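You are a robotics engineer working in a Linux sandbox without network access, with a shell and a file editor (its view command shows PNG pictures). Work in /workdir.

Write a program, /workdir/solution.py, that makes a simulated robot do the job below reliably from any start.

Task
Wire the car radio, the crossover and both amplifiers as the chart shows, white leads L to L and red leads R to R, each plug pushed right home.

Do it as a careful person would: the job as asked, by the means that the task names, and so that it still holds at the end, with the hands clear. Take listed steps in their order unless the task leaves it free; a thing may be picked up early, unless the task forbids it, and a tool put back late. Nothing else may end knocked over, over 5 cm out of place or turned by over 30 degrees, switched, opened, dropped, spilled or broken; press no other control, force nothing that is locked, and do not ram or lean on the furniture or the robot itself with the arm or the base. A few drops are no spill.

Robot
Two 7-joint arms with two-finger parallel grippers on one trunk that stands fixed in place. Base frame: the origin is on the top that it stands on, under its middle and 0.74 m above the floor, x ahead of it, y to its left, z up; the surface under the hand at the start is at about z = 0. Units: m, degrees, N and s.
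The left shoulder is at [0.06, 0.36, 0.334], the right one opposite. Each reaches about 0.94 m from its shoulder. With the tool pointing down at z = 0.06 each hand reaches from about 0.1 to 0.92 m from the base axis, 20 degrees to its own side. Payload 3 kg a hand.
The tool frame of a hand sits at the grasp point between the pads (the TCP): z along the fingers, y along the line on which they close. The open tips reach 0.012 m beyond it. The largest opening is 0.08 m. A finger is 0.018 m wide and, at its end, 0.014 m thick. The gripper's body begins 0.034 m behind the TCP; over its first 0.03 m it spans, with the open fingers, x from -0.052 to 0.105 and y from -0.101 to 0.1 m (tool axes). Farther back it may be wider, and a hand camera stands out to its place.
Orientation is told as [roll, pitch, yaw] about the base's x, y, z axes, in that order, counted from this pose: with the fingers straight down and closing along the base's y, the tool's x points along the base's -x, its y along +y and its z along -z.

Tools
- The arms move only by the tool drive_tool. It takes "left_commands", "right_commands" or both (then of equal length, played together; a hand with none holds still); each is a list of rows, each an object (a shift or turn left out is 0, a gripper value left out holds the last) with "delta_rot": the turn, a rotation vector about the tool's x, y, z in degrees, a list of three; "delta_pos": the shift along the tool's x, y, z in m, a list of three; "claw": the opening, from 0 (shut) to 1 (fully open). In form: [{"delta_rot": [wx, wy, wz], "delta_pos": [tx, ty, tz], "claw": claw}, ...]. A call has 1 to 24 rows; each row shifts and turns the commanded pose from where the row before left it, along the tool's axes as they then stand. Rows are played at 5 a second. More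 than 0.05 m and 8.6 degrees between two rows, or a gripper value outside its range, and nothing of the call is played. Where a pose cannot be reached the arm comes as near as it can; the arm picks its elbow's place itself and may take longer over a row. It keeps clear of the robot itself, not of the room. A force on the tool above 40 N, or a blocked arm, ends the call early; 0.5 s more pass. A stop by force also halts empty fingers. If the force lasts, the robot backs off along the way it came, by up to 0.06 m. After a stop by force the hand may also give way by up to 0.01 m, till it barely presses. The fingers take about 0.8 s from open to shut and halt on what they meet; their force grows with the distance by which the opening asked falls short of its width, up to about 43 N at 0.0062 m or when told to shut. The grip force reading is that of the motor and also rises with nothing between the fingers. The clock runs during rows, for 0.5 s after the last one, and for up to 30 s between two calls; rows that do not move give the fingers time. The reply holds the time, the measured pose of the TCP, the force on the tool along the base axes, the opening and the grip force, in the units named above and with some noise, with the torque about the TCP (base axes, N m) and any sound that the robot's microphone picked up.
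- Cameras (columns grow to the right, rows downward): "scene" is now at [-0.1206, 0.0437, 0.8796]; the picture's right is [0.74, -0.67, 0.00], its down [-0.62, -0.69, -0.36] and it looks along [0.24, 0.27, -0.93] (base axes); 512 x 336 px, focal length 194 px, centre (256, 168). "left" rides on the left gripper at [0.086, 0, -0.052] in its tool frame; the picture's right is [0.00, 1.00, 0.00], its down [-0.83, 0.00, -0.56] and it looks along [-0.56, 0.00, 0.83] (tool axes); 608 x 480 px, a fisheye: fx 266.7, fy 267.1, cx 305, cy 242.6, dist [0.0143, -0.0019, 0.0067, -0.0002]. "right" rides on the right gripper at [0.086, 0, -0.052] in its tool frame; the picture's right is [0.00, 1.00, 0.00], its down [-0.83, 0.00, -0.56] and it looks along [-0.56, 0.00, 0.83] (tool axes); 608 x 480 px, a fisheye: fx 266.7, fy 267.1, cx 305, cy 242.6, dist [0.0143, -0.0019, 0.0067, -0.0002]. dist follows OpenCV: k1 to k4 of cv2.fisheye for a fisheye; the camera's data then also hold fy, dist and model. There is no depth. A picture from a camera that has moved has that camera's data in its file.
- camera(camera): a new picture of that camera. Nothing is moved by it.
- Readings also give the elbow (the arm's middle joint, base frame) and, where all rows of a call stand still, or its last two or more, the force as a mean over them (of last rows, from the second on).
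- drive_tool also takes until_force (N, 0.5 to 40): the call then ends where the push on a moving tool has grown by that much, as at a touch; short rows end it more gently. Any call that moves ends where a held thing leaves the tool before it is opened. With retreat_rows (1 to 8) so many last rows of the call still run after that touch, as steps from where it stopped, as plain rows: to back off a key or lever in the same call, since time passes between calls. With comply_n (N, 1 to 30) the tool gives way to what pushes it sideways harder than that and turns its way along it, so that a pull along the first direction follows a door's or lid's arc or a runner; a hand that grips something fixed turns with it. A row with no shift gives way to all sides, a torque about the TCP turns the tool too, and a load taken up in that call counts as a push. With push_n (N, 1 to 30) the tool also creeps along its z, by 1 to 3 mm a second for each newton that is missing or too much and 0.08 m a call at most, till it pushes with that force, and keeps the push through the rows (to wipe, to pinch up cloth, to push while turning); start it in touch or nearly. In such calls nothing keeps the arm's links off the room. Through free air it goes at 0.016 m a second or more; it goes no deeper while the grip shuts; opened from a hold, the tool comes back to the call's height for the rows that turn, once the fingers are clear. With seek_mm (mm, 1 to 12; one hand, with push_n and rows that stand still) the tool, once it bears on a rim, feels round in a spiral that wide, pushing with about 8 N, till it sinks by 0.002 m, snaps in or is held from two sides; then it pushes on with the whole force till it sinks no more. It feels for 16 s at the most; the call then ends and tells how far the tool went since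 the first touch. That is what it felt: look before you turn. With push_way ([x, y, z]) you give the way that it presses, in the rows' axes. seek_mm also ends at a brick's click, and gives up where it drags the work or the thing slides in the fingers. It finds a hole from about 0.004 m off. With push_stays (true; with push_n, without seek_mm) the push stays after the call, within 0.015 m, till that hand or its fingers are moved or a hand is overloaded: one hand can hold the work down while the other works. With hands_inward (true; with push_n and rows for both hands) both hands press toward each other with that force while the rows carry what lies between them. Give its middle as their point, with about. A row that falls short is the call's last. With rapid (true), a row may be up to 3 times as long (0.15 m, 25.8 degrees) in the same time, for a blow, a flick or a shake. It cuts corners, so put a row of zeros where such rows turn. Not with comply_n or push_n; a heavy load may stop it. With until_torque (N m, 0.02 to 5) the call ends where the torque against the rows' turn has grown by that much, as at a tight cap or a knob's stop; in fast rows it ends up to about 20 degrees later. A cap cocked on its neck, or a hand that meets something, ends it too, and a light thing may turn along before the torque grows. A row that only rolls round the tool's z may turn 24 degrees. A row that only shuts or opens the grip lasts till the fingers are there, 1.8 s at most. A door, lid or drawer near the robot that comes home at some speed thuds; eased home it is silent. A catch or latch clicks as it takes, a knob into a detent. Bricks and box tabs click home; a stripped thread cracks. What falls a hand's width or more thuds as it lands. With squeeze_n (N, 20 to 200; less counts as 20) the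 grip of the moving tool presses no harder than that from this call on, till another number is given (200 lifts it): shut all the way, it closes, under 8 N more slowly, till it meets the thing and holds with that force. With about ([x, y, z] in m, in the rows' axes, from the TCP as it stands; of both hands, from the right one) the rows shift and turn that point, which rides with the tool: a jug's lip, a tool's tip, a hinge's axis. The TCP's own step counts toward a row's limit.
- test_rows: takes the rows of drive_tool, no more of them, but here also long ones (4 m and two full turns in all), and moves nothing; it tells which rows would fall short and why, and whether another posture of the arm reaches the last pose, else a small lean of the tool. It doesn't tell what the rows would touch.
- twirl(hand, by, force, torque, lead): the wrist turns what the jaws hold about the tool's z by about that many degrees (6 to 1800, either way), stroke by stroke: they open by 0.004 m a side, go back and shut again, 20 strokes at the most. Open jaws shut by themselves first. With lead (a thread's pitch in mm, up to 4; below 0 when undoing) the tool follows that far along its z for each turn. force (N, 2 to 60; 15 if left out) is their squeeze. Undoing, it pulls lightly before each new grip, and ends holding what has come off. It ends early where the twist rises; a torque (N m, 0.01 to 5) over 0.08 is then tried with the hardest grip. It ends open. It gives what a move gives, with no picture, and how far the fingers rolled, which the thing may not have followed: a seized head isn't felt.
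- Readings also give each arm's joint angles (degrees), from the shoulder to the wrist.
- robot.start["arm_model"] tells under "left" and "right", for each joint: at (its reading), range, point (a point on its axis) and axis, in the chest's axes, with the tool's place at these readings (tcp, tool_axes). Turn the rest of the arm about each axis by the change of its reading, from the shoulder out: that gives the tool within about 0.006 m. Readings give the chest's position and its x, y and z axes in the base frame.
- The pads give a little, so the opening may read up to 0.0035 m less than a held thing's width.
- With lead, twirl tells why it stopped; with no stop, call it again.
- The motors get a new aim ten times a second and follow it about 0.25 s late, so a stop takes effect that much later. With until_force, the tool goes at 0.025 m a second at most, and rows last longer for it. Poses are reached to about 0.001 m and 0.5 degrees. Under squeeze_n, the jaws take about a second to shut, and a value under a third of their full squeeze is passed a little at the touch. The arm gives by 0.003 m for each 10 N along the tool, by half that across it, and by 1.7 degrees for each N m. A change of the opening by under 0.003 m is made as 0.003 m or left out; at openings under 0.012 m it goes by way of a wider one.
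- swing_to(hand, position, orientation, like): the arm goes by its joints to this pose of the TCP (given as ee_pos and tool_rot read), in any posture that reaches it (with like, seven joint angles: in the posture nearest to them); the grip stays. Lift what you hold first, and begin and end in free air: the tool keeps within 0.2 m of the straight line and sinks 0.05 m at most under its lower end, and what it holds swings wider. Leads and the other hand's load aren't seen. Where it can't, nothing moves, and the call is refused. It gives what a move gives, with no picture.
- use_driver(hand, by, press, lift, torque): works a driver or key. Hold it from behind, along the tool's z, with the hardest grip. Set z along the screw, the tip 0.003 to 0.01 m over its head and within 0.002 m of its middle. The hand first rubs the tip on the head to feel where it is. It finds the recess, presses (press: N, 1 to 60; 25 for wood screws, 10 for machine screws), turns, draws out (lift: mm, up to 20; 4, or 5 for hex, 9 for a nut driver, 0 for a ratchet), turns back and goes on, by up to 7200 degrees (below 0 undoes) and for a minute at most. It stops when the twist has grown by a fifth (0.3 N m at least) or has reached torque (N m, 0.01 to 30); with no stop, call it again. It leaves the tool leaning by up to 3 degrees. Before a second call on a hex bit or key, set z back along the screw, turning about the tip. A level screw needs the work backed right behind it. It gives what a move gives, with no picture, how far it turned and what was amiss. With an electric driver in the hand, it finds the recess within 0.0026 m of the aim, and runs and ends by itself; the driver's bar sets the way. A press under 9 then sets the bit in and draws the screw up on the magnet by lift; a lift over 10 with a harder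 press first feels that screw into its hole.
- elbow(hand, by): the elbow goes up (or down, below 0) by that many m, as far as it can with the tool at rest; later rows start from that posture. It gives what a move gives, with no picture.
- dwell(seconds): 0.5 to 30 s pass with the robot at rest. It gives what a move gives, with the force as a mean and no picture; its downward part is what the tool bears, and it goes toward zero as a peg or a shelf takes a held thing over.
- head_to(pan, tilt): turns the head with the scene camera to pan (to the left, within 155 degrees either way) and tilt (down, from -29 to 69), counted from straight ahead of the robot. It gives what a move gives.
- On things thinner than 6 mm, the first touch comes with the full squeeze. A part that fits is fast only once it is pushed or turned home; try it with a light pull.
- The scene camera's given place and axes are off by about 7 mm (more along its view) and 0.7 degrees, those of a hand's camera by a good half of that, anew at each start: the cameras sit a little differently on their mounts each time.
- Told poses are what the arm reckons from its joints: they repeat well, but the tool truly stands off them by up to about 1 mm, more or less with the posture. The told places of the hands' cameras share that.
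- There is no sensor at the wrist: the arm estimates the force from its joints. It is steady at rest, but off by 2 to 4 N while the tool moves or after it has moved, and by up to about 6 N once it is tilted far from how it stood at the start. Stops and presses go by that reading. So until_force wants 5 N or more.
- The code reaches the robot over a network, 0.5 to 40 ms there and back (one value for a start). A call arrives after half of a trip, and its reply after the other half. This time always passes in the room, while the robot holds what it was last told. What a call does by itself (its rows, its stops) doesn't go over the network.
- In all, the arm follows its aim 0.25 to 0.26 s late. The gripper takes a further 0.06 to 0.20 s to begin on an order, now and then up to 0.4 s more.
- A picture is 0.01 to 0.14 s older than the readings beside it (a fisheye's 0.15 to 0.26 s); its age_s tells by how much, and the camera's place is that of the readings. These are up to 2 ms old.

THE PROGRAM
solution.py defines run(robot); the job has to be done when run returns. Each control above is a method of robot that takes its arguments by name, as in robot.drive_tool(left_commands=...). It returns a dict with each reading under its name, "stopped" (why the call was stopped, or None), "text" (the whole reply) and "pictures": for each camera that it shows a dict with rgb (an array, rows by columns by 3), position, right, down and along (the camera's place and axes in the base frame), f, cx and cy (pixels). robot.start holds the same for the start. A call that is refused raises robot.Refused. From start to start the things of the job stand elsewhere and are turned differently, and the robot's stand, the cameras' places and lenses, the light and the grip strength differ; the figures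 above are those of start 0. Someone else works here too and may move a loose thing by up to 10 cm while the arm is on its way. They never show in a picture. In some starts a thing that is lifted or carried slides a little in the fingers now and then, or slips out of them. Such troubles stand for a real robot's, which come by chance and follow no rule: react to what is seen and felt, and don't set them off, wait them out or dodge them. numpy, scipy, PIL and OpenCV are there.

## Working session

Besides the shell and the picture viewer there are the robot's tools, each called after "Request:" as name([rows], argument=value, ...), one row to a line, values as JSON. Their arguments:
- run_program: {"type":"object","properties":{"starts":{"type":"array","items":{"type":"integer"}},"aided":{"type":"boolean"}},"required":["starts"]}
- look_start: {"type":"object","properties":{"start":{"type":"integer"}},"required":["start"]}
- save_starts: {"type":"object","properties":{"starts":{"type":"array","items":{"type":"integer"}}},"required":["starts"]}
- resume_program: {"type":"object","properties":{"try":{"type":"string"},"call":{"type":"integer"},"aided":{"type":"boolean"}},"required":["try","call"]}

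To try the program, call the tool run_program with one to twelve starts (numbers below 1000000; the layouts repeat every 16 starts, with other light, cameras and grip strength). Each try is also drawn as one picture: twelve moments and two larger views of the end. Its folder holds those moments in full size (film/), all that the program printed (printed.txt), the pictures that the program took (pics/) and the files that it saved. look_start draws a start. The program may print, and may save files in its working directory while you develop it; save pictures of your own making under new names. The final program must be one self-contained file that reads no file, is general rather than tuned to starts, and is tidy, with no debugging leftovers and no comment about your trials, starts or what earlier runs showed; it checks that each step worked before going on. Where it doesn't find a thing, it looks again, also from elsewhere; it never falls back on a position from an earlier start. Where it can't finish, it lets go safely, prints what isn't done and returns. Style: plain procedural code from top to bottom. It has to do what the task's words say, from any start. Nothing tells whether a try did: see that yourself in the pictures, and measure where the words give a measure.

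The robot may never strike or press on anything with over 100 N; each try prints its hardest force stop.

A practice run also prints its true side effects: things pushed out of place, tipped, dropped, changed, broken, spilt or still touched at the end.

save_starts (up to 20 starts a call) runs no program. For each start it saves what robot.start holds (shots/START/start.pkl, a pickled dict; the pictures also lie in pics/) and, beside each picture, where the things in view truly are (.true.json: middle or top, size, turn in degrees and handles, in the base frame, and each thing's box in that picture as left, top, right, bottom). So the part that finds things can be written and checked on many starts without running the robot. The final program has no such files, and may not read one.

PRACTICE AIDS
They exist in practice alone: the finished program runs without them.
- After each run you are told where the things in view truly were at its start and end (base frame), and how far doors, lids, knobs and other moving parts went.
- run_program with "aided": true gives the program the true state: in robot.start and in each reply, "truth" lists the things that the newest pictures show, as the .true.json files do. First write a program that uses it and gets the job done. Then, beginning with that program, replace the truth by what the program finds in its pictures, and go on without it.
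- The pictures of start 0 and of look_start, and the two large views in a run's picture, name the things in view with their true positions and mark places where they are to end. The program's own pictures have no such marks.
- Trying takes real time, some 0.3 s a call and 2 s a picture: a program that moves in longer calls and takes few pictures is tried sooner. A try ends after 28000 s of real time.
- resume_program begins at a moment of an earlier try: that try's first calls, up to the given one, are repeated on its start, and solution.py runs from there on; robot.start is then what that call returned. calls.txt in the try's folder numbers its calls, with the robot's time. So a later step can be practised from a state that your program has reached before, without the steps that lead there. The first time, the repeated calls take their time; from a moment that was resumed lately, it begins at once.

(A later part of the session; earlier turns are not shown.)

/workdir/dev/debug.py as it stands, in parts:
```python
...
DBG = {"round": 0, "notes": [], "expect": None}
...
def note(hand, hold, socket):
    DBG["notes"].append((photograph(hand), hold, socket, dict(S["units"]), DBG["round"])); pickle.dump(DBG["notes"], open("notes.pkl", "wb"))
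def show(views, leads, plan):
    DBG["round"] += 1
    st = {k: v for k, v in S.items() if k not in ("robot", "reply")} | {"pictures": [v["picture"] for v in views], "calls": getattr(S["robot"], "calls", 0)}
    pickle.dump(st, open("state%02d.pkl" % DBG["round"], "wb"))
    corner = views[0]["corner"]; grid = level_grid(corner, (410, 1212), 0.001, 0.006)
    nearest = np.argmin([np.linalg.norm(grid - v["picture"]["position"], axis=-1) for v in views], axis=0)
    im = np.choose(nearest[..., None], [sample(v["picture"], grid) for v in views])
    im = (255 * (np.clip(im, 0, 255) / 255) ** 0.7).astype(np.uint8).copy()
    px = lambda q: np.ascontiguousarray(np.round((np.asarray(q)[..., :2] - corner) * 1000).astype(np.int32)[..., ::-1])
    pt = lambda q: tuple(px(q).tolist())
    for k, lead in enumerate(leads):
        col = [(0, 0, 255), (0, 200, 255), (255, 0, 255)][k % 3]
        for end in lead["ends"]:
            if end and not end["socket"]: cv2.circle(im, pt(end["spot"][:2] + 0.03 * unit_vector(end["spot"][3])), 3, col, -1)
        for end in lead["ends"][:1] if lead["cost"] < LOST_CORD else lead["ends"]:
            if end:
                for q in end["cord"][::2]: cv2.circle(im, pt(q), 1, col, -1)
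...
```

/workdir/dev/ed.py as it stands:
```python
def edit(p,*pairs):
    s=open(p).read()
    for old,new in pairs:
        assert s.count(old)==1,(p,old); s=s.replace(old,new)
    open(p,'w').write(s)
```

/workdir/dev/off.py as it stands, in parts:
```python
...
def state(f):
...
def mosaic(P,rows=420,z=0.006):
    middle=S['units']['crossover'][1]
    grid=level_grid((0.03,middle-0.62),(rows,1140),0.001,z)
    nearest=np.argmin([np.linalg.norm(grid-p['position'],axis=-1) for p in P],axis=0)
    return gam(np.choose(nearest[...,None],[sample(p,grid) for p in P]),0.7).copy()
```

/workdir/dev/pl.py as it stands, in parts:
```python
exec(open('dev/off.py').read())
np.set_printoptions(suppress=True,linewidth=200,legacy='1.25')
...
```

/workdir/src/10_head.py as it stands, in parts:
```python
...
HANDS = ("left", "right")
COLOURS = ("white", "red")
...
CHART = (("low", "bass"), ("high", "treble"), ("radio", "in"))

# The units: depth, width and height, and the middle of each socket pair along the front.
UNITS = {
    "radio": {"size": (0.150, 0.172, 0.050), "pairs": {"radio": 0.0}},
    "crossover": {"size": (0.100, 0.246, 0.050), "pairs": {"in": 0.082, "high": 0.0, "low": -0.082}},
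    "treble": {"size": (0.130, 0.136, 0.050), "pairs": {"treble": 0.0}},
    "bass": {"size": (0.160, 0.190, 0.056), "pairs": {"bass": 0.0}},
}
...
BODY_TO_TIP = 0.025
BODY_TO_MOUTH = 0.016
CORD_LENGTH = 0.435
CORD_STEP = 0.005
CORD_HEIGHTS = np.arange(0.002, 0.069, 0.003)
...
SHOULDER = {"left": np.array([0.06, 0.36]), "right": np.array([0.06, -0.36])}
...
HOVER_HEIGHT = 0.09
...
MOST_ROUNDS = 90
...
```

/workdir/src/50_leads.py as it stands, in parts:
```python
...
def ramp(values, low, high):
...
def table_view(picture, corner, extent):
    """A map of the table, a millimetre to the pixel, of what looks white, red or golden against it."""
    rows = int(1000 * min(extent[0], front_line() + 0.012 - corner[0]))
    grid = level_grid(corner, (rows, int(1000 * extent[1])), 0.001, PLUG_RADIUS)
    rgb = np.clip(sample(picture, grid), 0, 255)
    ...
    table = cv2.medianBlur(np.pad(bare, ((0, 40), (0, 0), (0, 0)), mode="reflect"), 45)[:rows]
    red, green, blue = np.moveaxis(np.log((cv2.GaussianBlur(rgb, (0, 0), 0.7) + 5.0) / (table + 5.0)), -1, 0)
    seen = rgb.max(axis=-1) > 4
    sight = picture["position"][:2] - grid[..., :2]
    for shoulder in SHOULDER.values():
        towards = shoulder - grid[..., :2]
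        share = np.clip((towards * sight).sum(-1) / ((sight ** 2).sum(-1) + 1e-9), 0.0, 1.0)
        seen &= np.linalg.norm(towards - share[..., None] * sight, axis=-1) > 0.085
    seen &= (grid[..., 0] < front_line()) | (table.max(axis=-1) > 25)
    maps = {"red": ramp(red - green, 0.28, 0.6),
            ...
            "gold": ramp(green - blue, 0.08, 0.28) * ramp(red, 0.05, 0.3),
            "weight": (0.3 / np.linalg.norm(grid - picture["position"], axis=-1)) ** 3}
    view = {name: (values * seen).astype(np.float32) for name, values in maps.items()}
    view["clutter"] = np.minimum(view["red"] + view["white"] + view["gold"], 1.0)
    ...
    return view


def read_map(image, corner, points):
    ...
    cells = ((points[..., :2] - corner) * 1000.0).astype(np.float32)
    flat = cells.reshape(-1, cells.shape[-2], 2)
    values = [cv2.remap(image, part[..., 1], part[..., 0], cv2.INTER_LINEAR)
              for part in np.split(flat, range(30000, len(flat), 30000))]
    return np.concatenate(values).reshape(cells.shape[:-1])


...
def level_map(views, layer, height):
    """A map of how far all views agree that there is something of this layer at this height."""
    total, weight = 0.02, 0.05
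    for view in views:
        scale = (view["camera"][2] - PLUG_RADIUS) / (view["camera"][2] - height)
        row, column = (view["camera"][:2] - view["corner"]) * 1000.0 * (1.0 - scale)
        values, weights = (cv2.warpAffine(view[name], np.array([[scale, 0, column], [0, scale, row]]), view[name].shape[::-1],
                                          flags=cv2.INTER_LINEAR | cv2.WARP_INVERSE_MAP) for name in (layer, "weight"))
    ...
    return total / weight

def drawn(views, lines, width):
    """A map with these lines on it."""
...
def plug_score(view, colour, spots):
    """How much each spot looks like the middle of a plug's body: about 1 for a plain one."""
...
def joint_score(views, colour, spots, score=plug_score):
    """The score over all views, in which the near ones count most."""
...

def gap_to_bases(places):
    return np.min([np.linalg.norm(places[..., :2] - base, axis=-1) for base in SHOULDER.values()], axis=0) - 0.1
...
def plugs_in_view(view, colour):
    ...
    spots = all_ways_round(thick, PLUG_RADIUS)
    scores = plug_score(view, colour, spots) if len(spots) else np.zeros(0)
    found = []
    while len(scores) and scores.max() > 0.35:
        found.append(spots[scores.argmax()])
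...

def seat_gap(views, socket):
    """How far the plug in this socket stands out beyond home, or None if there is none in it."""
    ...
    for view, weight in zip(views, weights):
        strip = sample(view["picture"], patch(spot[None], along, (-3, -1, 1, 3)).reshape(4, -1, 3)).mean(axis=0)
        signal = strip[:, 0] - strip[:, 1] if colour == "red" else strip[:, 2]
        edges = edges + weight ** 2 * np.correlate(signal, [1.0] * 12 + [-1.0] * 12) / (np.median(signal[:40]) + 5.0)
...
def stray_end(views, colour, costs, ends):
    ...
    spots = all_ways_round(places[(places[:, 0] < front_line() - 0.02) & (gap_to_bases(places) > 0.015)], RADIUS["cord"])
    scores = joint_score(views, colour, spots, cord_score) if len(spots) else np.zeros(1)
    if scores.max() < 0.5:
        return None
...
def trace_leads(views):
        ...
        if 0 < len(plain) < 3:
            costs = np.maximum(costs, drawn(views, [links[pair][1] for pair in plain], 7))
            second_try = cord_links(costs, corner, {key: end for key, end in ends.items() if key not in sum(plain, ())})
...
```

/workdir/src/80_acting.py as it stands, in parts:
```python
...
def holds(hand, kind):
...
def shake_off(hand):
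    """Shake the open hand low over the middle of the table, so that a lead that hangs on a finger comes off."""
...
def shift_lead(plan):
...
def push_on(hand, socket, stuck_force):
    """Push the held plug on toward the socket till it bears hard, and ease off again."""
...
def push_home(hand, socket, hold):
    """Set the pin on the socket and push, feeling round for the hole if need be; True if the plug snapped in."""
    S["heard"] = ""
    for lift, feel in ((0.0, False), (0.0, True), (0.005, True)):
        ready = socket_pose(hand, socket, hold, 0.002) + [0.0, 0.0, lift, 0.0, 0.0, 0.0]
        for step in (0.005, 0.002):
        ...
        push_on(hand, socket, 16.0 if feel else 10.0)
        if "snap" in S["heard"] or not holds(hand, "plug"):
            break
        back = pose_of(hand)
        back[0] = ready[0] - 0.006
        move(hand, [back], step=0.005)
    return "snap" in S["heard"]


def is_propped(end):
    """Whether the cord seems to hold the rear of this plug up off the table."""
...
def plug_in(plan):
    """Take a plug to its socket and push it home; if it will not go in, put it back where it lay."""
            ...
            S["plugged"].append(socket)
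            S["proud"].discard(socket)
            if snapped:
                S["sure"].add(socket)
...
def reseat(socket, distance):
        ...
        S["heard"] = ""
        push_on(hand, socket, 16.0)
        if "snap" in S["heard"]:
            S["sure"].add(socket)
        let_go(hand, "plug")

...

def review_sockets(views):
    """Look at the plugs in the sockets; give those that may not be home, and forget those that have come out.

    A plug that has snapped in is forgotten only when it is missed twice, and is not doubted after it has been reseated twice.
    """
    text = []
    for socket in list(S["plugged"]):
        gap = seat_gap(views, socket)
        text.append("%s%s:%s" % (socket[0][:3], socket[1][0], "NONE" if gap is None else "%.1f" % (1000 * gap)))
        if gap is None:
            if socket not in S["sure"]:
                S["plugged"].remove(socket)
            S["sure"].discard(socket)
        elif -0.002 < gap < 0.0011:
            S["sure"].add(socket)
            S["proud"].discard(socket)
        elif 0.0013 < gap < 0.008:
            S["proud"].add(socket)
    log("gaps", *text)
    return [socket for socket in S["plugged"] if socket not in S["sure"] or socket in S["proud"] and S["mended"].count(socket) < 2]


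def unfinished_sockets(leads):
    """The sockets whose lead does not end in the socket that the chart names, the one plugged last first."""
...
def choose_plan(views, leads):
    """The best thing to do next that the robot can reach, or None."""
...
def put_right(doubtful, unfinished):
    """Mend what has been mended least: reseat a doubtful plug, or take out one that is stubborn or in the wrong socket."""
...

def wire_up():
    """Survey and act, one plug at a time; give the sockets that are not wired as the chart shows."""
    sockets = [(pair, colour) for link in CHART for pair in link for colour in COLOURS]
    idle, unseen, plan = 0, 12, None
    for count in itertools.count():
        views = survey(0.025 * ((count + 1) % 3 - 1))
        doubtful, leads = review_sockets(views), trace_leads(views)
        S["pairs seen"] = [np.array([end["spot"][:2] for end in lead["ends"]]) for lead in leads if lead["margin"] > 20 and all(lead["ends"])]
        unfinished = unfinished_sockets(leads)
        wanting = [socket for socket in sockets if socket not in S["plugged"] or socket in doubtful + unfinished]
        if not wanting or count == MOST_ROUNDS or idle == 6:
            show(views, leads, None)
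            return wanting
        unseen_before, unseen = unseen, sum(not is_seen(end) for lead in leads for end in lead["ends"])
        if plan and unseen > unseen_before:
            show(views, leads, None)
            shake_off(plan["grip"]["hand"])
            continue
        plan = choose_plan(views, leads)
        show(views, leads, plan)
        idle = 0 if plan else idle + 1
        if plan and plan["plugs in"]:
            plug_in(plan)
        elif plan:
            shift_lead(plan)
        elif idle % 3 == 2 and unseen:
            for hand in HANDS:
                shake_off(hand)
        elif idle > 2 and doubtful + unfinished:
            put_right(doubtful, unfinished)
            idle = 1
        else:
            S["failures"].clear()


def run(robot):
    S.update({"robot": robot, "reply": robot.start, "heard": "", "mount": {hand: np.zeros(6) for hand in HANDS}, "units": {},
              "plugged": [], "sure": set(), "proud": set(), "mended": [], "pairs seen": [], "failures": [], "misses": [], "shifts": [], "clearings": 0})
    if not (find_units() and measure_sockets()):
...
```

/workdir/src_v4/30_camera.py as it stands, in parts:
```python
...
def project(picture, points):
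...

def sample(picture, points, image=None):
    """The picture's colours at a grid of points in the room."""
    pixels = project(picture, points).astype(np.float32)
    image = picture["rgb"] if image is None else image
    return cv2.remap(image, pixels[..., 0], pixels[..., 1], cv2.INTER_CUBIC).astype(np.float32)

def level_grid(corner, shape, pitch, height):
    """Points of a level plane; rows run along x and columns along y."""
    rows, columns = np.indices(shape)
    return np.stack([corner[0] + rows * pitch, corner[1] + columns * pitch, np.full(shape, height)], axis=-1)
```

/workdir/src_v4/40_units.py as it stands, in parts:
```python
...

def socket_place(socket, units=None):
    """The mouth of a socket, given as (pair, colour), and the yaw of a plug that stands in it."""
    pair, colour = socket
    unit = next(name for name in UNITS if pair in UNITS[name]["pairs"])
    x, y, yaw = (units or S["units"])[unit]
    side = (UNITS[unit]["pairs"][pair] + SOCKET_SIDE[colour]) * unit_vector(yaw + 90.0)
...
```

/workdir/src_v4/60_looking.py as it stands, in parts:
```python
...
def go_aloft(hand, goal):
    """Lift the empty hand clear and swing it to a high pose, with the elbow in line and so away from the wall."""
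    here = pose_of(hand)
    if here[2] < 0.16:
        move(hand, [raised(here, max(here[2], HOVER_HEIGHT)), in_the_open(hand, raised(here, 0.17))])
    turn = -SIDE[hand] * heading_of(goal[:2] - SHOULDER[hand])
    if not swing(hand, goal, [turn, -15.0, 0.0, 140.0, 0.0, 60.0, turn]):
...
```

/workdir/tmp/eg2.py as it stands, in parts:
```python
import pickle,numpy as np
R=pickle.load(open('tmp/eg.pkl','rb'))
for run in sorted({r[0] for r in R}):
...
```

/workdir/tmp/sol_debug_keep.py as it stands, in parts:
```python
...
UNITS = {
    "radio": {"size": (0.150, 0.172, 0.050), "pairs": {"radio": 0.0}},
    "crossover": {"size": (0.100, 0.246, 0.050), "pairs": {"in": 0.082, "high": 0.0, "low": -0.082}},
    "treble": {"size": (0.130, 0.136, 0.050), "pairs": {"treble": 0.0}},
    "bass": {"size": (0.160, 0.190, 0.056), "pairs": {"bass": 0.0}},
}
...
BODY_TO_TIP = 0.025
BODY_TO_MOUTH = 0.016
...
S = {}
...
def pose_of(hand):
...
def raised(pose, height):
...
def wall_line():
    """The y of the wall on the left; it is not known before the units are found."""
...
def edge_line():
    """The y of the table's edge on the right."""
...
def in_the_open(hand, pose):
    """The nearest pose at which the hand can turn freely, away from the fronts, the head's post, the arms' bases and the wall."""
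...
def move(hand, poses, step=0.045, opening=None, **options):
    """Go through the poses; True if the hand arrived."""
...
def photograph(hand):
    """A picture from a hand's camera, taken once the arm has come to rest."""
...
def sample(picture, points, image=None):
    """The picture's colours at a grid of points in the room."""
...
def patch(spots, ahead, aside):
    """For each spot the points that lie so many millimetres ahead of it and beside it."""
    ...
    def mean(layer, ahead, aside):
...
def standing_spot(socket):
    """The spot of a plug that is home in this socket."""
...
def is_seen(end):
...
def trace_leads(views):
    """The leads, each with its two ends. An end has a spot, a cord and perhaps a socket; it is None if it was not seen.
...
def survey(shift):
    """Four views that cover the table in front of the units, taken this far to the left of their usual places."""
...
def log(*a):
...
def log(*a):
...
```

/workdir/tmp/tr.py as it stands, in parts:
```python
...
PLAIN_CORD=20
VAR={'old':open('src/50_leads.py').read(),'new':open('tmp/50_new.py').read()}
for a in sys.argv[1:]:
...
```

```bash
cd /workdir && cat > tmp/eg.py <<'E'
exec(open('dev/off.py').read())
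np.set_printoptions(suppress=True,linewidth=200,legacy='1.25')
rows=[]
def unit_of(s): return next(n for n in UNITS if s[0] in UNITS[n]['pairs'])
al=np.arange(8.0,26.0,0.25)
for f in sys.argv[1:]:
    P=state(f)
    for s in S['plugged']:
        spot=standing_spot(s); top=spot.copy(); top[2]=UNITS[unit_of(s)]['size'][2]
        out=[]
        for half,fn,n in ((None,None,0),(24,np.max,8),(48,np.max,8),(48,np.sum,8),(48,np.max,6),(48,np.max,12),(48,'blue',8)):
            edges=0
            for p in P:
                w=(0.3/np.linalg.norm(spot[:3]-p['position']))**3; e=0
                if half:
                    rgb=sample(p,patch(top[None],al,np.linspace(-half,half,17)).reshape(17,-1,3))
                    sig=(rgb[...,2]-rgb[...,0] if unit_of(s)=='crossover' else rgb.max(-1)) if fn=='blue' else fn(rgb,axis=-1)
                    e=16-al[n+np.correlate(np.median(sig,axis=0),[-1.]*n+[1.]*n).argmax()]
                along=np.arange(-4.0,20.0,0.25)
                strip=sample(p,patch(spot[None],along-e,(-3,-1,1,3)).reshape(4,-1,3)).mean(axis=0)
                sig=strip[:,0]-strip[:,1] if s[1]=='red' else strip[:,2]
                edges=edges+w**2*np.correlate(sig,[1.]*12+[-1.]*12)/(np.median(sig[:40])+5)
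            out.append(13.5-along[12+edges.argmax()])
        rows.append((f[5:],s,unit_of(s),out))
pickle.dump(rows,open('tmp/eg.pkl','wb'))
A=np.array([r[3] for r in rows]); print(len(A))
for k in range(A.shape[1]): print(k,np.percentile(A[:,k],[0.5,2,16,50,84,98,99.5]).round(1),((A[:,k]>1.3)&(A[:,k]<8)).sum(),((A[:,k]>1.8)&(A[:,k]<8)).sum())
for r in rows:
    if 1.3<r[3][2]<8: print(r[0],r[1],np.array(r[3]))
E
python3 tmp/eg.py $(for d in runs/029_* runs/031_* runs/032_*; do ls $d/state*.pkl | tail -6; done) | head -50
```

```text
1321
0 [-1.8 -1.5 -0.8 -0.2  0.2  2.2  3.1] 49 38
1 [-2.1 -1.  -0.5  0.   0.5  1.5  3.1] 24 17
2 [-3.4 -1.  -0.5  0.   0.5  1.8  8.5] 27 16
3 [-2.3 -1.  -0.5  0.   0.2  2.4  9.6] 28 12
4 [-2.6 -1.  -0.5  0.   0.5  2.1  9.4] 27 15
5 [-3.5 -0.8 -0.5  0.   0.5  1.5  2.6] 30 19
6 [-3.5 -1.5 -0.8 -0.2  0.   1.   2.5] 12 9
031_start33/state29.pkl ('low', 'white') [0.5  1.5  1.5  1.25 1.25 1.5  0.25]
031_start33/state30.pkl ('low', 'red') [1.25 1.5  1.5  1.5  1.5  1.5  1.25]
032_start36/state26.pkl ('low', 'red') [1.   2.25 1.5  1.5  1.25 1.5  1.75]
032_start38/state24.pkl ('radio', 'red') [3.25 2.75 2.5  2.5  2.5  2.75 2.5 ]
032_start38/state25.pkl ('radio', 'red') [3.   2.   2.   2.   2.   2.25 2.  ]
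032_start38/state26.pkl ('radio', 'red') [3.25 2.5  2.5  2.5  2.5  2.5  2.5 ]
032_start38/state27.pkl ('radio', 'red') [3.5  3.   3.25 3.25 3.25 3.25 3.25]
032_start38/state28.pkl ('radio', 'red') [3.25 2.75 2.75 2.75 2.75 2.75 2.75]
032_start41/state18.pkl ('radio', 'red') [2.75 2.   2.25 2.25 2.25 2.   2.25]
032_start41/state19.pkl ('radio', 'red') [2.75 2.25 2.25 2.25 2.5  2.25 2.25]
032_start41/state20.pkl ('radio', 'red') [2.5  2.   2.   2.25 2.25 2.   2.  ]
032_start41/state21.pkl ('radio', 'red') [3.25 3.   2.5  3.   2.5  2.5  2.5 ]
032_start41/state22.pkl ('radio', 'red') [2.5  1.75 1.75 1.75 1.75 2.25 1.75]
032_start42/state08.pkl ('high', 'white') [ 0.5   1.25  1.75  1.25  1.75  1.75 -0.25]
032_start42/state11.pkl ('high', 'white') [ 1.    1.    2.    1.75  2.    2.   -0.5 ]
032_start43/state30.pkl ('low', 'red') [0.5  0.75 1.5  1.   1.   1.5  0.75]
032_start43/state31.pkl ('high', 'red') [ 2.25  3.25  2.    1.75  2.    2.   12.25]
032_start43/state31.pkl ('low', 'red') [1.   2.25 2.   1.5  1.75 2.   1.  ]
032_start43/state34.pkl ('low', 'red') [1.5  2.25 2.   2.   2.   2.   1.5 ]
032_start44/state73.pkl ('low', 'red') [1.75 1.5  1.5  1.5  1.5  1.5  1.  ]
032_start44/state76.pkl ('low', 'red') [1.5  1.   1.5  1.5  1.25 1.5  0.75]
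032_start46/state33.pkl ('high', 'red') [1.5 2.  2.  1.5 2.  2.  0.5]
032_start46/state34.pkl ('high', 'red') [1.   1.5  1.5  1.75 1.5  2.   0.5 ]
032_start46/state35.pkl ('high', 'red') [1.5  2.   2.25 1.75 2.25 2.25 1.25]
032_start46/state36.pkl ('high', 'red') [1.   2.   1.75 1.25 1.5  2.   0.5 ]
032_start46/state37.pkl ('high', 'red') [1.   2.   2.   1.75 1.75 2.   0.  ]
032_start46/state38.pkl ('high', 'red') [1.25 1.75 1.75 1.75 1.75 1.75 1.25]
```

```bash
cd /workdir && python3 - <<'E'
exec(open('dev/ed.py').read())
edit('tmp/eg.py',("((None,None,0),(24,np.max,8),(48,np.max,8),(48,np.sum,8),(48,np.max,6),(48,np.max,12),(48,'blue',8))","((None,None,0),(24,np.max,50),(36,np.max,20),(48,np.max,15),(36,'chroma',50),(36,'chroma',30),(36,'blue',50))"),
("sig=(rgb[...,2]-rgb[...,0] if unit_of(s)=='crossover' else rgb.max(-1)) if fn=='blue' else fn(rgb,axis=-1)","sig=(rgb[...,2]-rgb[...,0] if unit_of(s)=='crossover' else rgb.max(-1)) if fn=='blue' else rgb.max(-1)-0.5*rgb.min(-1) if fn=='chroma' else fn(rgb,axis=-1)"),
("e=16-al[n+np.correlate(np.median(sig,axis=0),[-1.]*n+[1.]*n).argmax()]","e=16-al[8+np.correlate(np.percentile(sig,n,axis=0),[-1.]*8+[1.]*8).argmax()]"),
("al=np.arange(8.0,26.0,0.25)","al=np.arange(10.0,22.0,0.25)"),
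("if 1.3<r[3][2]<8","if 1.3<r[3][5]<8"))
E
python3 tmp/eg.py $(for d in runs/029_* runs/031_* runs/032_*; do ls $d/state*.pkl | tail -6; done) | head -32
```

```text
1321
0 [-1.8 -1.5 -0.8 -0.2  0.2  2.2  3.1] 49 38
1 [-2.1 -1.  -0.5  0.   0.2  1.5  2.8] 25 17
2 [-2.3 -1.  -0.5  0.   0.5  1.5  3. ] 26 12
3 [-3.5 -1.5 -0.5 -0.2  0.2  1.2  2.8] 22 12
4 [-3.5 -1.  -0.5 -0.2  0.5  1.5  2.8] 31 16
5 [-3.5 -1.  -0.5  0.   0.5  1.6  2.8] 33 17
6 [-1.8 -1.2 -0.8 -0.2  0.   1.   2.4] 13 9
029_start30/state56.pkl ('high', 'white') [0.25 1.25 1.25 1.25 1.5  1.5  0.25]
031_start33/state29.pkl ('low', 'white') [0.5 1.5 1.5 1.5 1.5 1.5 0.5]
031_start33/state30.pkl ('low', 'red') [1.25 1.5  1.25 0.75 1.5  1.5  1.  ]
031_start35/state33.pkl ('low', 'red') [-0.5   1.25  1.5   0.25  1.75  1.75  0.75]
031_start35/state37.pkl ('low', 'red') [0.25 1.25 1.25 0.5  1.5  1.5  1.  ]
032_start36/state26.pkl ('low', 'red') [1.   2.25 2.   1.   1.5  2.25 1.75]
032_start38/state24.pkl ('radio', 'red') [3.25 2.75 2.5  2.5  2.75 2.75 2.5 ]
032_start38/state25.pkl ('radio', 'red') [3.   2.   2.25 2.25 2.   2.5  2.  ]
032_start38/state26.pkl ('radio', 'red') [3.25 2.5  2.75 2.5  2.5  2.75 2.5 ]
032_start38/state27.pkl ('radio', 'red') [3.5  3.   3.   2.75 3.   3.   3.25]
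032_start38/state28.pkl ('radio', 'red') [3.25 2.75 3.   2.75 2.75 3.   2.75]
032_start41/state18.pkl ('radio', 'red') [2.75 2.   2.   2.   2.   2.   2.  ]
032_start41/state19.pkl ('radio', 'red') [2.75 2.25 2.25 2.25 2.25 2.25 2.25]
032_start41/state20.pkl ('radio', 'red') [2.5  2.   3.   2.75 2.   2.75 2.  ]
032_start41/state21.pkl ('radio', 'red') [3.25 3.   2.5  3.   2.75 2.5  2.75]
032_start41/state22.pkl ('radio', 'red') [2.5  1.75 2.25 2.   1.5  2.5  1.75]
032_start42/state07.pkl ('high', 'white') [0.5  1.   1.   1.   0.75 1.75 1.25]
032_start42/state11.pkl ('high', 'white') [ 1.    1.5   1.75  1.25  2.25  1.5  -1.25]
032_start43/state30.pkl ('low', 'red') [0.5  0.75 1.5  1.5  1.5  1.75 0.75]
032_start43/state31.pkl ('high', 'red') [2.25 3.25 8.75 0.25 3.5  4.   1.5 ]
032_start43/state31.pkl ('low', 'red') [1.   2.25 1.75 1.75 1.75 2.   0.75]
032_start43/state32.pkl ('high', 'white') [0.25 1.25 1.5  1.5  1.25 1.5  0.25]
032_start43/state33.pkl ('high', 'red') [ 1.    1.25 -1.25 -1.75  1.    1.5   0.25]
032_start43/state33.pkl ('low', 'white') [0.5  1.25 1.   1.   1.5  1.75 0.5 ]
```

```bash
cd /workdir && python3 - <<'E'
exec(open('dev/ed.py').read())
edit('src/10_head.py',
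('''# The units: depth, width and height, and the middle of each socket pair along the front.''',
 '''# The units: depth, width and height, the mix of red, green and blue in which the top outshines the front,
# and the middle of each socket pair along the front.'''),
('''(0.150, 0.172, 0.050), ''','''(0.150, 0.172, 0.050), "tint": (1, 1, 1), '''),
('''(0.100, 0.246, 0.050), ''','''(0.100, 0.246, 0.050), "tint": (-1, 0, 1), '''),
('''(0.130, 0.136, 0.050), ''','''(0.130, 0.136, 0.050), "tint": (1, 0, 0), '''),
('''(0.160, 0.190, 0.056), ''','''(0.160, 0.190, 0.056), "tint": (1, 0, 0), '''))
edit('src/40_units.py',
('''def socket_place(socket, units=None):''','''def unit_of(socket):
    return next(unit for unit in UNITS if socket[0] in UNITS[unit]["pairs"])


def socket_place(socket, units=None):'''),
('''    unit = next(name for name in UNITS if pair in UNITS[name]["pairs"])
''','''    unit = unit_of(socket)
'''))
edit('src/30_camera.py',
('''    pixels = project(picture, points).astype(np.float32)
''','''    pixels = np.concatenate([np.float32(project(picture, part)) for part in np.array_split(points, 1 + points.size // 100000)])
'''),
('''    rows, columns = np.indices(shape)
    return np.stack([corner[0] + rows * pitch, corner[1] + columns * pitch, np.full(shape, height)], axis=-1)''',
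'''    xs, ys = (np.float32(start + pitch * np.arange(count)) for start, count in zip(corner, shape))
    return np.stack(np.broadcast_arrays(xs[:, None], ys, np.float32(height)), axis=-1)'''),
('''def sample(picture, points, image=None):''','''def sample(picture, points):'''),
('''    image = picture["rgb"] if image is None else image
''',''),
('''cv2.remap(image, pixels''','''cv2.remap(picture["rgb"], pixels'''))
edit('src/50_leads.py',
('''    red, green, blue = np.moveaxis(np.log((cv2.GaussianBlur(rgb, (0, 0), 0.7) + 5.0) / (table + 5.0)), -1, 0)
''','''    red, green, blue = np.moveaxis(np.log((cv2.GaussianBlur(rgb, (0, 0), 0.7) + 5.0) / (np.float32(table) + 5.0)), -1, 0)
'''),
('''    sight = picture["position"][:2] - grid[..., :2]
    for shoulder in SHOULDER.values():
        towards = shoulder - grid[..., :2]
        share = np.clip((towards * sight).sum(-1) / ((sight ** 2).sum(-1) + 1e-9), 0.0, 1.0)
        seen &= np.linalg.norm(towards - share[..., None] * sight, axis=-1) > 0.085
''','''    sight = np.float32(picture["position"]) - grid
    for shoulder in SHOULDER.values():
        towards = np.float32(shoulder) - grid[..., :2]
        share = np.clip((towards * sight[..., :2]).sum(-1) / ((sight[..., :2] ** 2).sum(-1) + 1e-9), 0.0, 1.0)
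        seen &= np.linalg.norm(towards - share[..., None] * sight[..., :2], axis=-1) > 0.085
'''),
('''(0.3 / np.linalg.norm(grid - picture["position"], axis=-1)) ** 3}''','''(0.3 / np.linalg.norm(sight, axis=-1)) ** 3}'''),
('''{name: (values * seen).astype(np.float32) for name''','''{name: values * seen for name'''),
('''    scores = plug_score(view, colour, spots) if len(spots) else np.zeros(0)
    found = []
    while len(scores) and scores.max() > 0.35:''','''    scores = in_parts(lambda part: plug_score(view, colour, part), spots)
    found = []
    while scores.max(initial=0.0) > 0.35:'''),
('''    scores = joint_score(views, colour, spots, cord_score) if len(spots) else np.zeros(1)
    if scores.max() < 0.5:''','''    scores = in_parts(lambda part: joint_score(views, colour, part, cord_score), spots)
    if scores.max(initial=0.0) < 0.5:'''),
('''def gap_to_bases(places):''','''def in_parts(score, spots):
    """The scores of any number of spots, worked out a few thousand at a time."""
    return np.concatenate([np.zeros(0)] + [score(spots[first:first + 4000]) for first in range(0, len(spots), 4000)])


def gap_to_bases(places):'''),
('''    flat = cells.reshape(-1, cells.shape[-2], 2)
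    values = [cv2.remap(image, part[..., 1], part[..., 0], cv2.INTER_LINEAR)
              for part in np.split(flat, range(30000, len(flat), 30000))]
    return np.concatenate(values).reshape(cells.shape[:-1])
''','''    rows = cells.reshape(-1, cells.shape[-2], 2)
    return cv2.remap(image, rows[..., 1], rows[..., 0], cv2.INTER_LINEAR).reshape(cells.shape[:-1])
'''),
('''def seat_gap(views, socket):''','''def front_offset(picture, socket):
    """How many millimetres beyond its known place the picture shows the top edge of the front over this socket."""
    unit, (place, yaw) = UNITS[unit_of(socket)], socket_place(socket)
    along, spot = np.arange(-6.0, 6.0, 0.25), np.array([[*place[:2], unit["size"][2], yaw]])
    strips = sample(picture, patch(spot, along, np.linspace(-36, 36, 17)).reshape(17, -1, 3)) @ unit["tint"]
    return along[8 + np.correlate(np.median(strips, axis=0), [-1.0] * 8 + [1.0] * 8).argmax()]


def seat_gap(views, socket):'''),
('''        strip = sample(view["picture"], patch(spot[None], along, (-3, -1, 1, 3)).reshape(4, -1, 3)).mean(axis=0)
''','''        points = patch(spot[None], along + front_offset(view["picture"], socket), (-3, -1, 1, 3))
        strip = sample(view["picture"], points.reshape(4, -1, 3)).mean(axis=0)
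'''),
('''    for view in views:
        view["likely"] = cv2.GaussianBlur(np.maximum(view[colour], 0.55 * view[other]), (0, 0), 1.0)
    costs = np.array([np.float16(2.0 * ramp(level_map(views, "likely", height), 0.8, 0.0) ** 1.5 + 2.0 * height) for height in CORD_HEIGHTS])
''','''    views = [dict(view, likely=cv2.GaussianBlur(np.maximum(view[colour], 0.55 * view[other]), (0, 0), 1.0)) for view in views]
    costs = np.empty((len(CORD_HEIGHTS), *views[0][colour].shape), np.float16)
    for level, height in enumerate(CORD_HEIGHTS):
        costs[level] = 2.0 * ramp(level_map(views, "likely", height), 0.8, 0.0) ** 1.5 + 2.0 * height
'''),
('''costs = np.maximum(costs, drawn(views, [links[pair][1] for pair in plain], 7))''','''np.maximum(costs, drawn(views, [links[pair][1] for pair in plain], 7), out=costs)'''))
edit('src/60_looking.py',
('''        move(hand, [raised(here, max(here[2], HOVER_HEIGHT)), in_the_open(hand, raised(here, 0.17))])
''','''        clear = in_the_open(hand, raised(here, 0.19))
        clear[0] = max(clear[0], SHOULDER[hand][0] + np.sqrt(max(0.36 ** 2 - (clear[1] - SHOULDER[hand][1]) ** 2, 0.0)))
        move(hand, [raised(here, max(here[2], HOVER_HEIGHT)), in_the_open(hand, raised(here, 0.15)), clear])
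'''),
('''Lift the empty hand clear and swing it''','''Lift the empty hand clear, also of its own arm, and swing it'''))
E
cat > tmp/eg3.py <<'E'
exec(open('dev/off.py').read())
G=[]
for f in sys.argv[1:]:
    P=state(f)
    views=[table_view(p,(0.3,edge_line()),(0.15,wall_line()-edge_line())) for p in P]
    for s in S['plugged']:
        g=seat_gap(views,s); G.append(1000*g if g is not None else 99)
        if G[-1]>1.3: print(f[5:],s,round(G[-1],1),end='; ')
print(); print(np.percentile(G,[0.5,2,16,50,84,98]).round(1), views[0]['white'].dtype, views[0]['weight'].dtype)
E
python3 tmp/eg3.py $(for d in runs/029_* runs/031_* runs/032_*; do ls $d/state*.pkl | tail -4; done) runs/030_start30/state0[15].pkl; python3 tmp/mem.py runs/031_start42/state13.pkl runs/031_start35/state05.pkl runs/031_start46/state30.pkl
```

```text
032_start36/state26.pkl ('low', 'red') 1.8; 032_start38/state26.pkl ('radio', 'red') 2.5; 032_start38/state27.pkl ('radio', 'red') 3.0; 032_start38/state28.pkl ('radio', 'red') 2.8; 032_start41/state20.pkl ('radio', 'red') 2.3; 032_start41/state21.pkl ('radio', 'red') 2.8; 032_start41/state22.pkl ('radio', 'red') 1.8; 032_start41/state22.pkl ('radio', 'white') 14.5; 032_start43/state34.pkl ('low', 'red') 1.8; 030_start30/state01.pkl ('radio', 'white') 99; 030_start30/state01.pkl ('bass', 'white') 4.2; 030_start30/state01.pkl ('low', 'white') 4.2; 030_start30/state01.pkl ('radio', 'red') 99; 030_start30/state01.pkl ('in', 'red') 99; 030_start30/state05.pkl ('radio', 'white') 99; 030_start30/state05.pkl ('bass', 'white') 4.0; 030_start30/state05.pkl ('low', 'white') 5.0; 030_start30/state05.pkl ('radio', 'red') 99; 030_start30/state05.pkl ('in', 'red') 99; 
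[-1.8 -1.2 -0.8 -0.2  0.   1.4] float32 float32
table_view extra MB 47 base 120 time 2.2 12
plugs_in_view extra MB 9 base 150 time 3.1 24
settled extra MB 0 base 150 time 6.6 224
cord_costs extra MB 37 base 149 time 2.0 6
cord_links extra MB 5 base 149 time 5.7 7
map_obstacles extra MB 36 base 129 time 0.3 3
grips_at extra MB 10 base 144 time 1.6 132
best_shift extra MB 21 base 118 time 5.3 42
316
```

```bash
cd /workdir && python3 - <<'E'
exec(open('dev/ed.py').read())
s=open('src/80_acting.py').read()
a=s.index('def review_sockets'); b=s.index('def unfinished_sockets')
c=s.index('def wire_up'); d=s.index('def run(robot)')
edit('src/80_acting.py',
(s[a:b],'''def review_sockets(views):
    """Look at the plugs in the sockets; give those that may not be home, and forget those that have come out.

    A plug that has snapped in is forgotten only when it is missed twice. Each mending leaves less doubt about a small gap.
    """
    text = []
    for socket in list(S["plugged"]):
        gap = seat_gap(views, socket)
        text.append("%s%s:%s" % (socket[0][:3], socket[1][0], "NONE" if gap is None else "%.1f" % (1000 * gap)))
        if gap is None:
            if socket not in S["sure"]:
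                S["plugged"].remove(socket)
            S["sure"].discard(socket)
        elif -0.002 < gap < 0.008:
            S["gaps"][socket] = gap
            if gap < HOME_GAP:
                S["sure"].add(socket)
    log("gaps", *text)
    return [socket for socket in S["plugged"]
            if socket not in S["sure"] or S["gaps"][socket] > HOME_GAP + 0.001 * S["mended"].count(socket)]


'''),
(s[c:d],'''def wire_up():
    """Survey and act, one plug at a time; give the sockets that are not wired as the chart shows."""
    sockets = [(pair, colour) for link in CHART for pair in link for colour in COLOURS]
    idle, unseen, last_hand = 0, 12, None
    for count in itertools.count():
        views = survey(0.025 * ((count + 1) % 3 - 1))
        doubtful, leads = review_sockets(views), trace_leads(views)
        S["pairs seen"] = [np.array([end["spot"][:2] for end in lead["ends"]]) for lead in leads if lead["margin"] > 20 and all(lead["ends"])]
        unfinished = unfinished_sockets(leads)
        wanting = [socket for socket in sockets if socket not in S["plugged"] or socket in doubtful + unfinished]
        if not wanting or count == MOST_ROUNDS or idle == 6:
            show(views, leads, None)
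            return wanting
        unseen_before, unseen = unseen, sum(not is_seen(end) for lead in leads for end in lead["ends"])
        snagged = last_hand and unseen > unseen_before
        plan = None if snagged else choose_plan(views, leads)
        show(views, leads, plan)
        idle = 0 if plan or snagged else idle + 1
        if snagged:
            shake_off(last_hand)
        elif plan and plan["plugs in"]:
            plug_in(plan)
        elif plan:
            shift_lead(plan)
        elif idle % 3 == 2 and unseen:
            for hand in HANDS:
                shake_off(hand)
        elif idle > 2 and doubtful + unfinished:
            put_right(doubtful, unfinished)
            idle = 1
        else:
            S["failures"].clear()
        last_hand = plan and plan["grip"]["hand"]
        del views, leads, plan


'''),
('''            S["proud"].discard(socket)
            if snapped:''','''            S["gaps"][socket] = 0.0
            if snapped:'''),
('''        push_on(hand, socket, 16.0)
        if "snap" in S["heard"]:
            S["sure"].add(socket)
''','''        push_on(hand, socket, 16.0)
        S["sure"].add(socket)
        S["gaps"][socket] = 0.0
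'''),
('''"proud": set(), ''','''"gaps": {}, '''))
edit('src/10_head.py',('''BODY_TO_MOUTH = 0.016
''','''BODY_TO_MOUTH = 0.016
HOME_GAP = 0.0013
'''))
edit('dev/debug.py',('''DBG["notes"].append((photograph(hand), hold, socket, dict(S["units"]), DBG["round"])); pickle.dump(DBG["notes"], open("notes.pkl", "wb"))''','pass'),
('''    nearest = np.argmin([np.linalg.norm(grid - v["picture"]["position"], axis=-1) for v in views], axis=0)
    im = np.choose(nearest[..., None], [sample(v["picture"], grid) for v in views])
    im = (255 * (np.clip(im, 0, 255) / 255) ** 0.7).astype(np.uint8).copy()
''','''    nearest = np.argmin([np.linalg.norm(grid - np.float32(v["picture"]["position"]), axis=-1) for v in views], axis=0)
    im = np.choose(nearest[..., None], [np.uint8(np.clip(sample(v["picture"], grid), 0, 255)) for v in views])
    im = np.uint8(255 * (np.arange(256) / 255) ** 0.7)[im].copy()
'''))
E
sed -i '/^        note(hand, hold, socket)$/d' src/80_acting.py; dev/build.sh dev/debug.py dev/watch.py; for s in 36 39 43 46; do echo "-- $s"; dev/lg.sh runs/032_start$s 150 | sed 's/ | .*//' | grep -v "not in reach\|levelled" | awk '/^[0-9]/{printf "%s%s:%s/%s%s%s ", (nl?"\n":""), $1, substr($5,1,1), substr($6,1,1), ($7 ~ /^b/ ? $7 : ""), ($0 ~ /PLUG/ ? "P" : ""); nl=0; next} {printf "\n   %s", substr($0,1,110); nl=1}' ; echo; done
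```

```text
-- 36
1:r/pP 2:l/pP 
    push -14.6:1 -14.6:6 -14.6:11
    seek None [ 3.9 -0.9 -1.8] it sank and bears again,or is held from
    push -12.3:4 -12.0:9 -11.7:13 -11.2:17 -10.6:19 -9.2:23
    seek None [ 4.2 -1.8 5.2]
    push -12.1:6 -12.0:9 -11.0:12 -8.8:9 -1.5:-2 -1.3:3 -0.5:6 0.8:7
3:r/pP 
    push -14.8:0 -12.4:0 -10.3:5 -10.2:6 -8.2:6 -7.8:9 -5.8:10 -5.0:12 -4.3:14 -2.4:15 -0.2:13 1.0:14
    seek None [17.9 -0.1 3.6]
    push
    seek None [17.5 1.6 -6.2]
    push
4:l/pP 5:r/cb0.26 6:l/pP 7:r/pP 8:r/pP 9:r/cb0.16 10:r/cb0.09 11:r/cb0.08 12:r/pP 13:l/cb0.24 14:l/pP 15:l/cb0.07 16:l/pP 
    push -18.1:0 -15.8:0 -14.0:0 -13.0:2 -13.0:8 -12.6:13
    seek None [11.7 1.4 2.9] the held thing left the tool; the comman
    push -6.8:0 -4.9:0 -2.4:0 -0.6:0 1.7:0
17:l/pP 18:r/cb0.08 19:l/pP 20:r/cb0.08 21:l/pP 22:l/cb0.20 23:l/pP 24:l/pP 
    ! call 940 t=1800.1 drive_tool left: row 2 (row 2: joint 4 at its end (1 is at the shoulder); short by 0.016 
    ! call 941 t=1801.4 drive_tool left: row 2 (row 2: joint 1,4 at its end (1 is at the shoulder); short by 0.00
    no grip [0.0001 0.0008 0.0564] 0.0216
25:r/pP 26:/ 
-- 39
1:r/cb0.26 2:r/cb0.17 
    ! call 81 t=144.2 drive_tool stopped in row 7 (right hand): passed its limit at 40 N ; the commande
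3:r/pP 4:r/pP 5:l/cb0.28 
    no grip [-0.0005 -0.0003 0.0029] 0.0158
6:l/cb0.27 7:l/pP 8:l/pP 9:l/cb0.26 
    ! call 313 t=545.7 drive_tool stopped in row 7 (left hand): passed its limit at 40 N ; the commanded
    ! call 330 t=596.8 swing_to ARM PRESS 42 [0.1621,0.5828,0.1201] [0.3502,-0.0648,0.2588] [19.5,26.6,-88.4,155.
10:l/cb0.19 11:l/cb0.21 12:l/cb0.16 
    no grip [-0.0003 0.0001 -0.0004] 0.0059
13:l/cb0.19 14:l/cb0.24 15:l/cb0.16 16:l/cb0.08 17:l/cb0.10 18:l/pP 19:l/cb0.29 20:l/cb0.27 21:r/cb0.10 
    no grip [0.0001 0.0004 0.004 ] 0.0158
22:r/cb0.05 23:l/pP 24:l/pP 25:l/cb0.08 26:l/pP 27:l/cb0.10 28:l/pP 29:l/cb0.09 30:l/pP 31:r/cb0.21 32:l/pP 
    no grip [-0.0004 -0.0006 -0.0003] 0.0025
33:l/cb0.14 34:l/pP 35:l/cb0.08 36:l/cb0.20 37:l/cb0.15 38:l/pP 39:r/pP 40:/ 
-- 43
1:l/pP 2:r/pP 3:l/pP 4:r/pP 5:r/pP 6:l/cb0.10 7:l/cb0.08 
    ! call 271 t=404.4 drive_tool stopped in row 1 (left hand): passed its limit at 40 N ; the commanded
    no grip [-0.0004 -0.0001 0.0001] 0.0115
8:l/cb0.10 9:l/cb0.09 10:l/cb0.08 11:l/pP 12:r/cb0.17 13:r/cb0.08 14:l/pP 15:r/cb0.07 16:r/pP 17:l/p 18:r/cb0.19 19:r/cb0.15 20:l/cb0.16 21:r/pP 22:l/pP 
    push -13.0:0 -11.1:1 -10.6:5 -10.6:9 -10.6:14
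    seek None [ 9.2 -0.1 -2.3] it sank and bears again,or is held from
23:r/cb0.08 24:l/cb0.06 25:r/cb0.10 26:l/cb0.14 27:l/p 
    ! call 873 t=1671.7 drive_tool heard pop
28:l/cb0.13 29:l/pP 30:l/cb0.10 
    no grip [-0.0003 0.0002 0.0028] 0.0167
31:l/cb0.08 32:l/pP 33:r/pP 34:/ 35:/ 
-- 46
1:r/cb0.23 2:l/pP 3:l/pP 4:r/pP 5:l/pP 6:l/cb0.26 7:l/cb0.25 8:l/pP 9:l/pP 10:l/cb0.17 
    ! call 369 t=618.4 drive_tool left: row 2 (row 2: joint 4 at its end (1 is at the shoulder); short by 0.015 m
    ! swing_to refused it found no way there; nothing moved
    ! call 380 t=659.4 drive_tool right: row 2 (other arm short by 0.014 m and 1.0 degrees)
    ! swing_to refused it found no way there; nothing moved
11:l/cb0.24 
    ! swing_to refused it found no way there; nothing moved
    ! call 405 t=741.2 drive_tool right: row 2 (other arm short by 0.015 m and 1.0 degrees)
12:l/pP 13:l/cb0.11 14:l/pP 15:l/pP 
    carry ended stopped in row 5 (left hand): the held thing left the tool;
16:l/cb0.29 17:l/cb0.18 18:l/pP 
    carry ended stopped in row 1 (left hand): the held thing left the tool;
19:l/pP 
    push -14.4:1 -12.1:0 -12.1:5 -11.8:9 -11.8:16
    seek None [12.6 -0.3 -6.9]
    push -1.4:0 -0.0:1 1.5:4
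    ! call 667 t=1258.0 drive_tool stopped in row 3 (left hand): passed its limit at 40 N ; the commanded
    seek None [18. 0.5 -0.8] passed its limit a
    push
20:l/pP 21:l/cb0.21 22:l/cb0.08 23:l/pP 24:l/cb0.12 25:r/pP 26:r/cb0.08 
    ! call 907 t=1760.7 drive_tool stopped in row 7 (right hand): passed its limit at 40 N ; the commande
27:r/cb0.13 28:r/cb0.08 29:l/pP 30:r/pP 
    ! call 1047 t=2052.4 drive_tool heard pop
31:r/pP 
    no grip [-0.0001 0.0009 0.0031] 0.0218
32:r/cb0.08 33:r/cb0.06 34:r/cb0.04 
    no grip [ 0.0002 -0.0006 0.0031] 0.0158
35:r/cb0.10 
    no grip [-0.0006 -0.0004 -0.0004] 0.0
36:r/cb0.11 
    ! swing_to refused it found no way there; nothing moved
    ! call 1180 t=2320.7 drive_tool right: row 1 (other arm short by 0.02 m and 5.0 degrees)
37:r/pP 38:/ 
```

```bash
cd /workdir && python3 - <<'E'
exec(open('dev/ed.py').read())
edit('src/80_acting.py',
('''        if "snap" in S["heard"] or not holds(hand, "plug"):
            break
        back = pose_of(hand)
        back[0] = ready[0] - 0.006
        move(hand, [back], step=0.005)
''','''        if "snap" in S["heard"] or not holds(hand, "plug"):
            break
        back = pose_of(hand)
        slid = back[0] > ready[0] + BODY_TO_TIP - BODY_TO_MOUTH + 0.005
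        back[0] = ready[0] - 0.006
        move(hand, [back], step=0.005)
        if slid:
            break
'''),
('''feeling round for the hole if need be; True if the plug snapped in."""''','''feeling round for the hole if need be; True if the plug snapped in.

    There is no further try once the plug has slid back between the fingers.
    """'''))
E
dev/build.sh dev/debug.py dev/watch.py && pkill -f "seq 1 400"; (nohup bash -c 'for i in $(seq 1 400); do echo "$(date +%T) $(free -m | awk "/Mem/{print \$3, \$7}") $(ps -eo rss,args | grep -i python | grep -v grep | awk "\$1>50000{printf \"%d \", \$1/1024}")"; sleep 15; done' > tmp/memlog.txt 2>&1 &)
```

```text
(no output)
```

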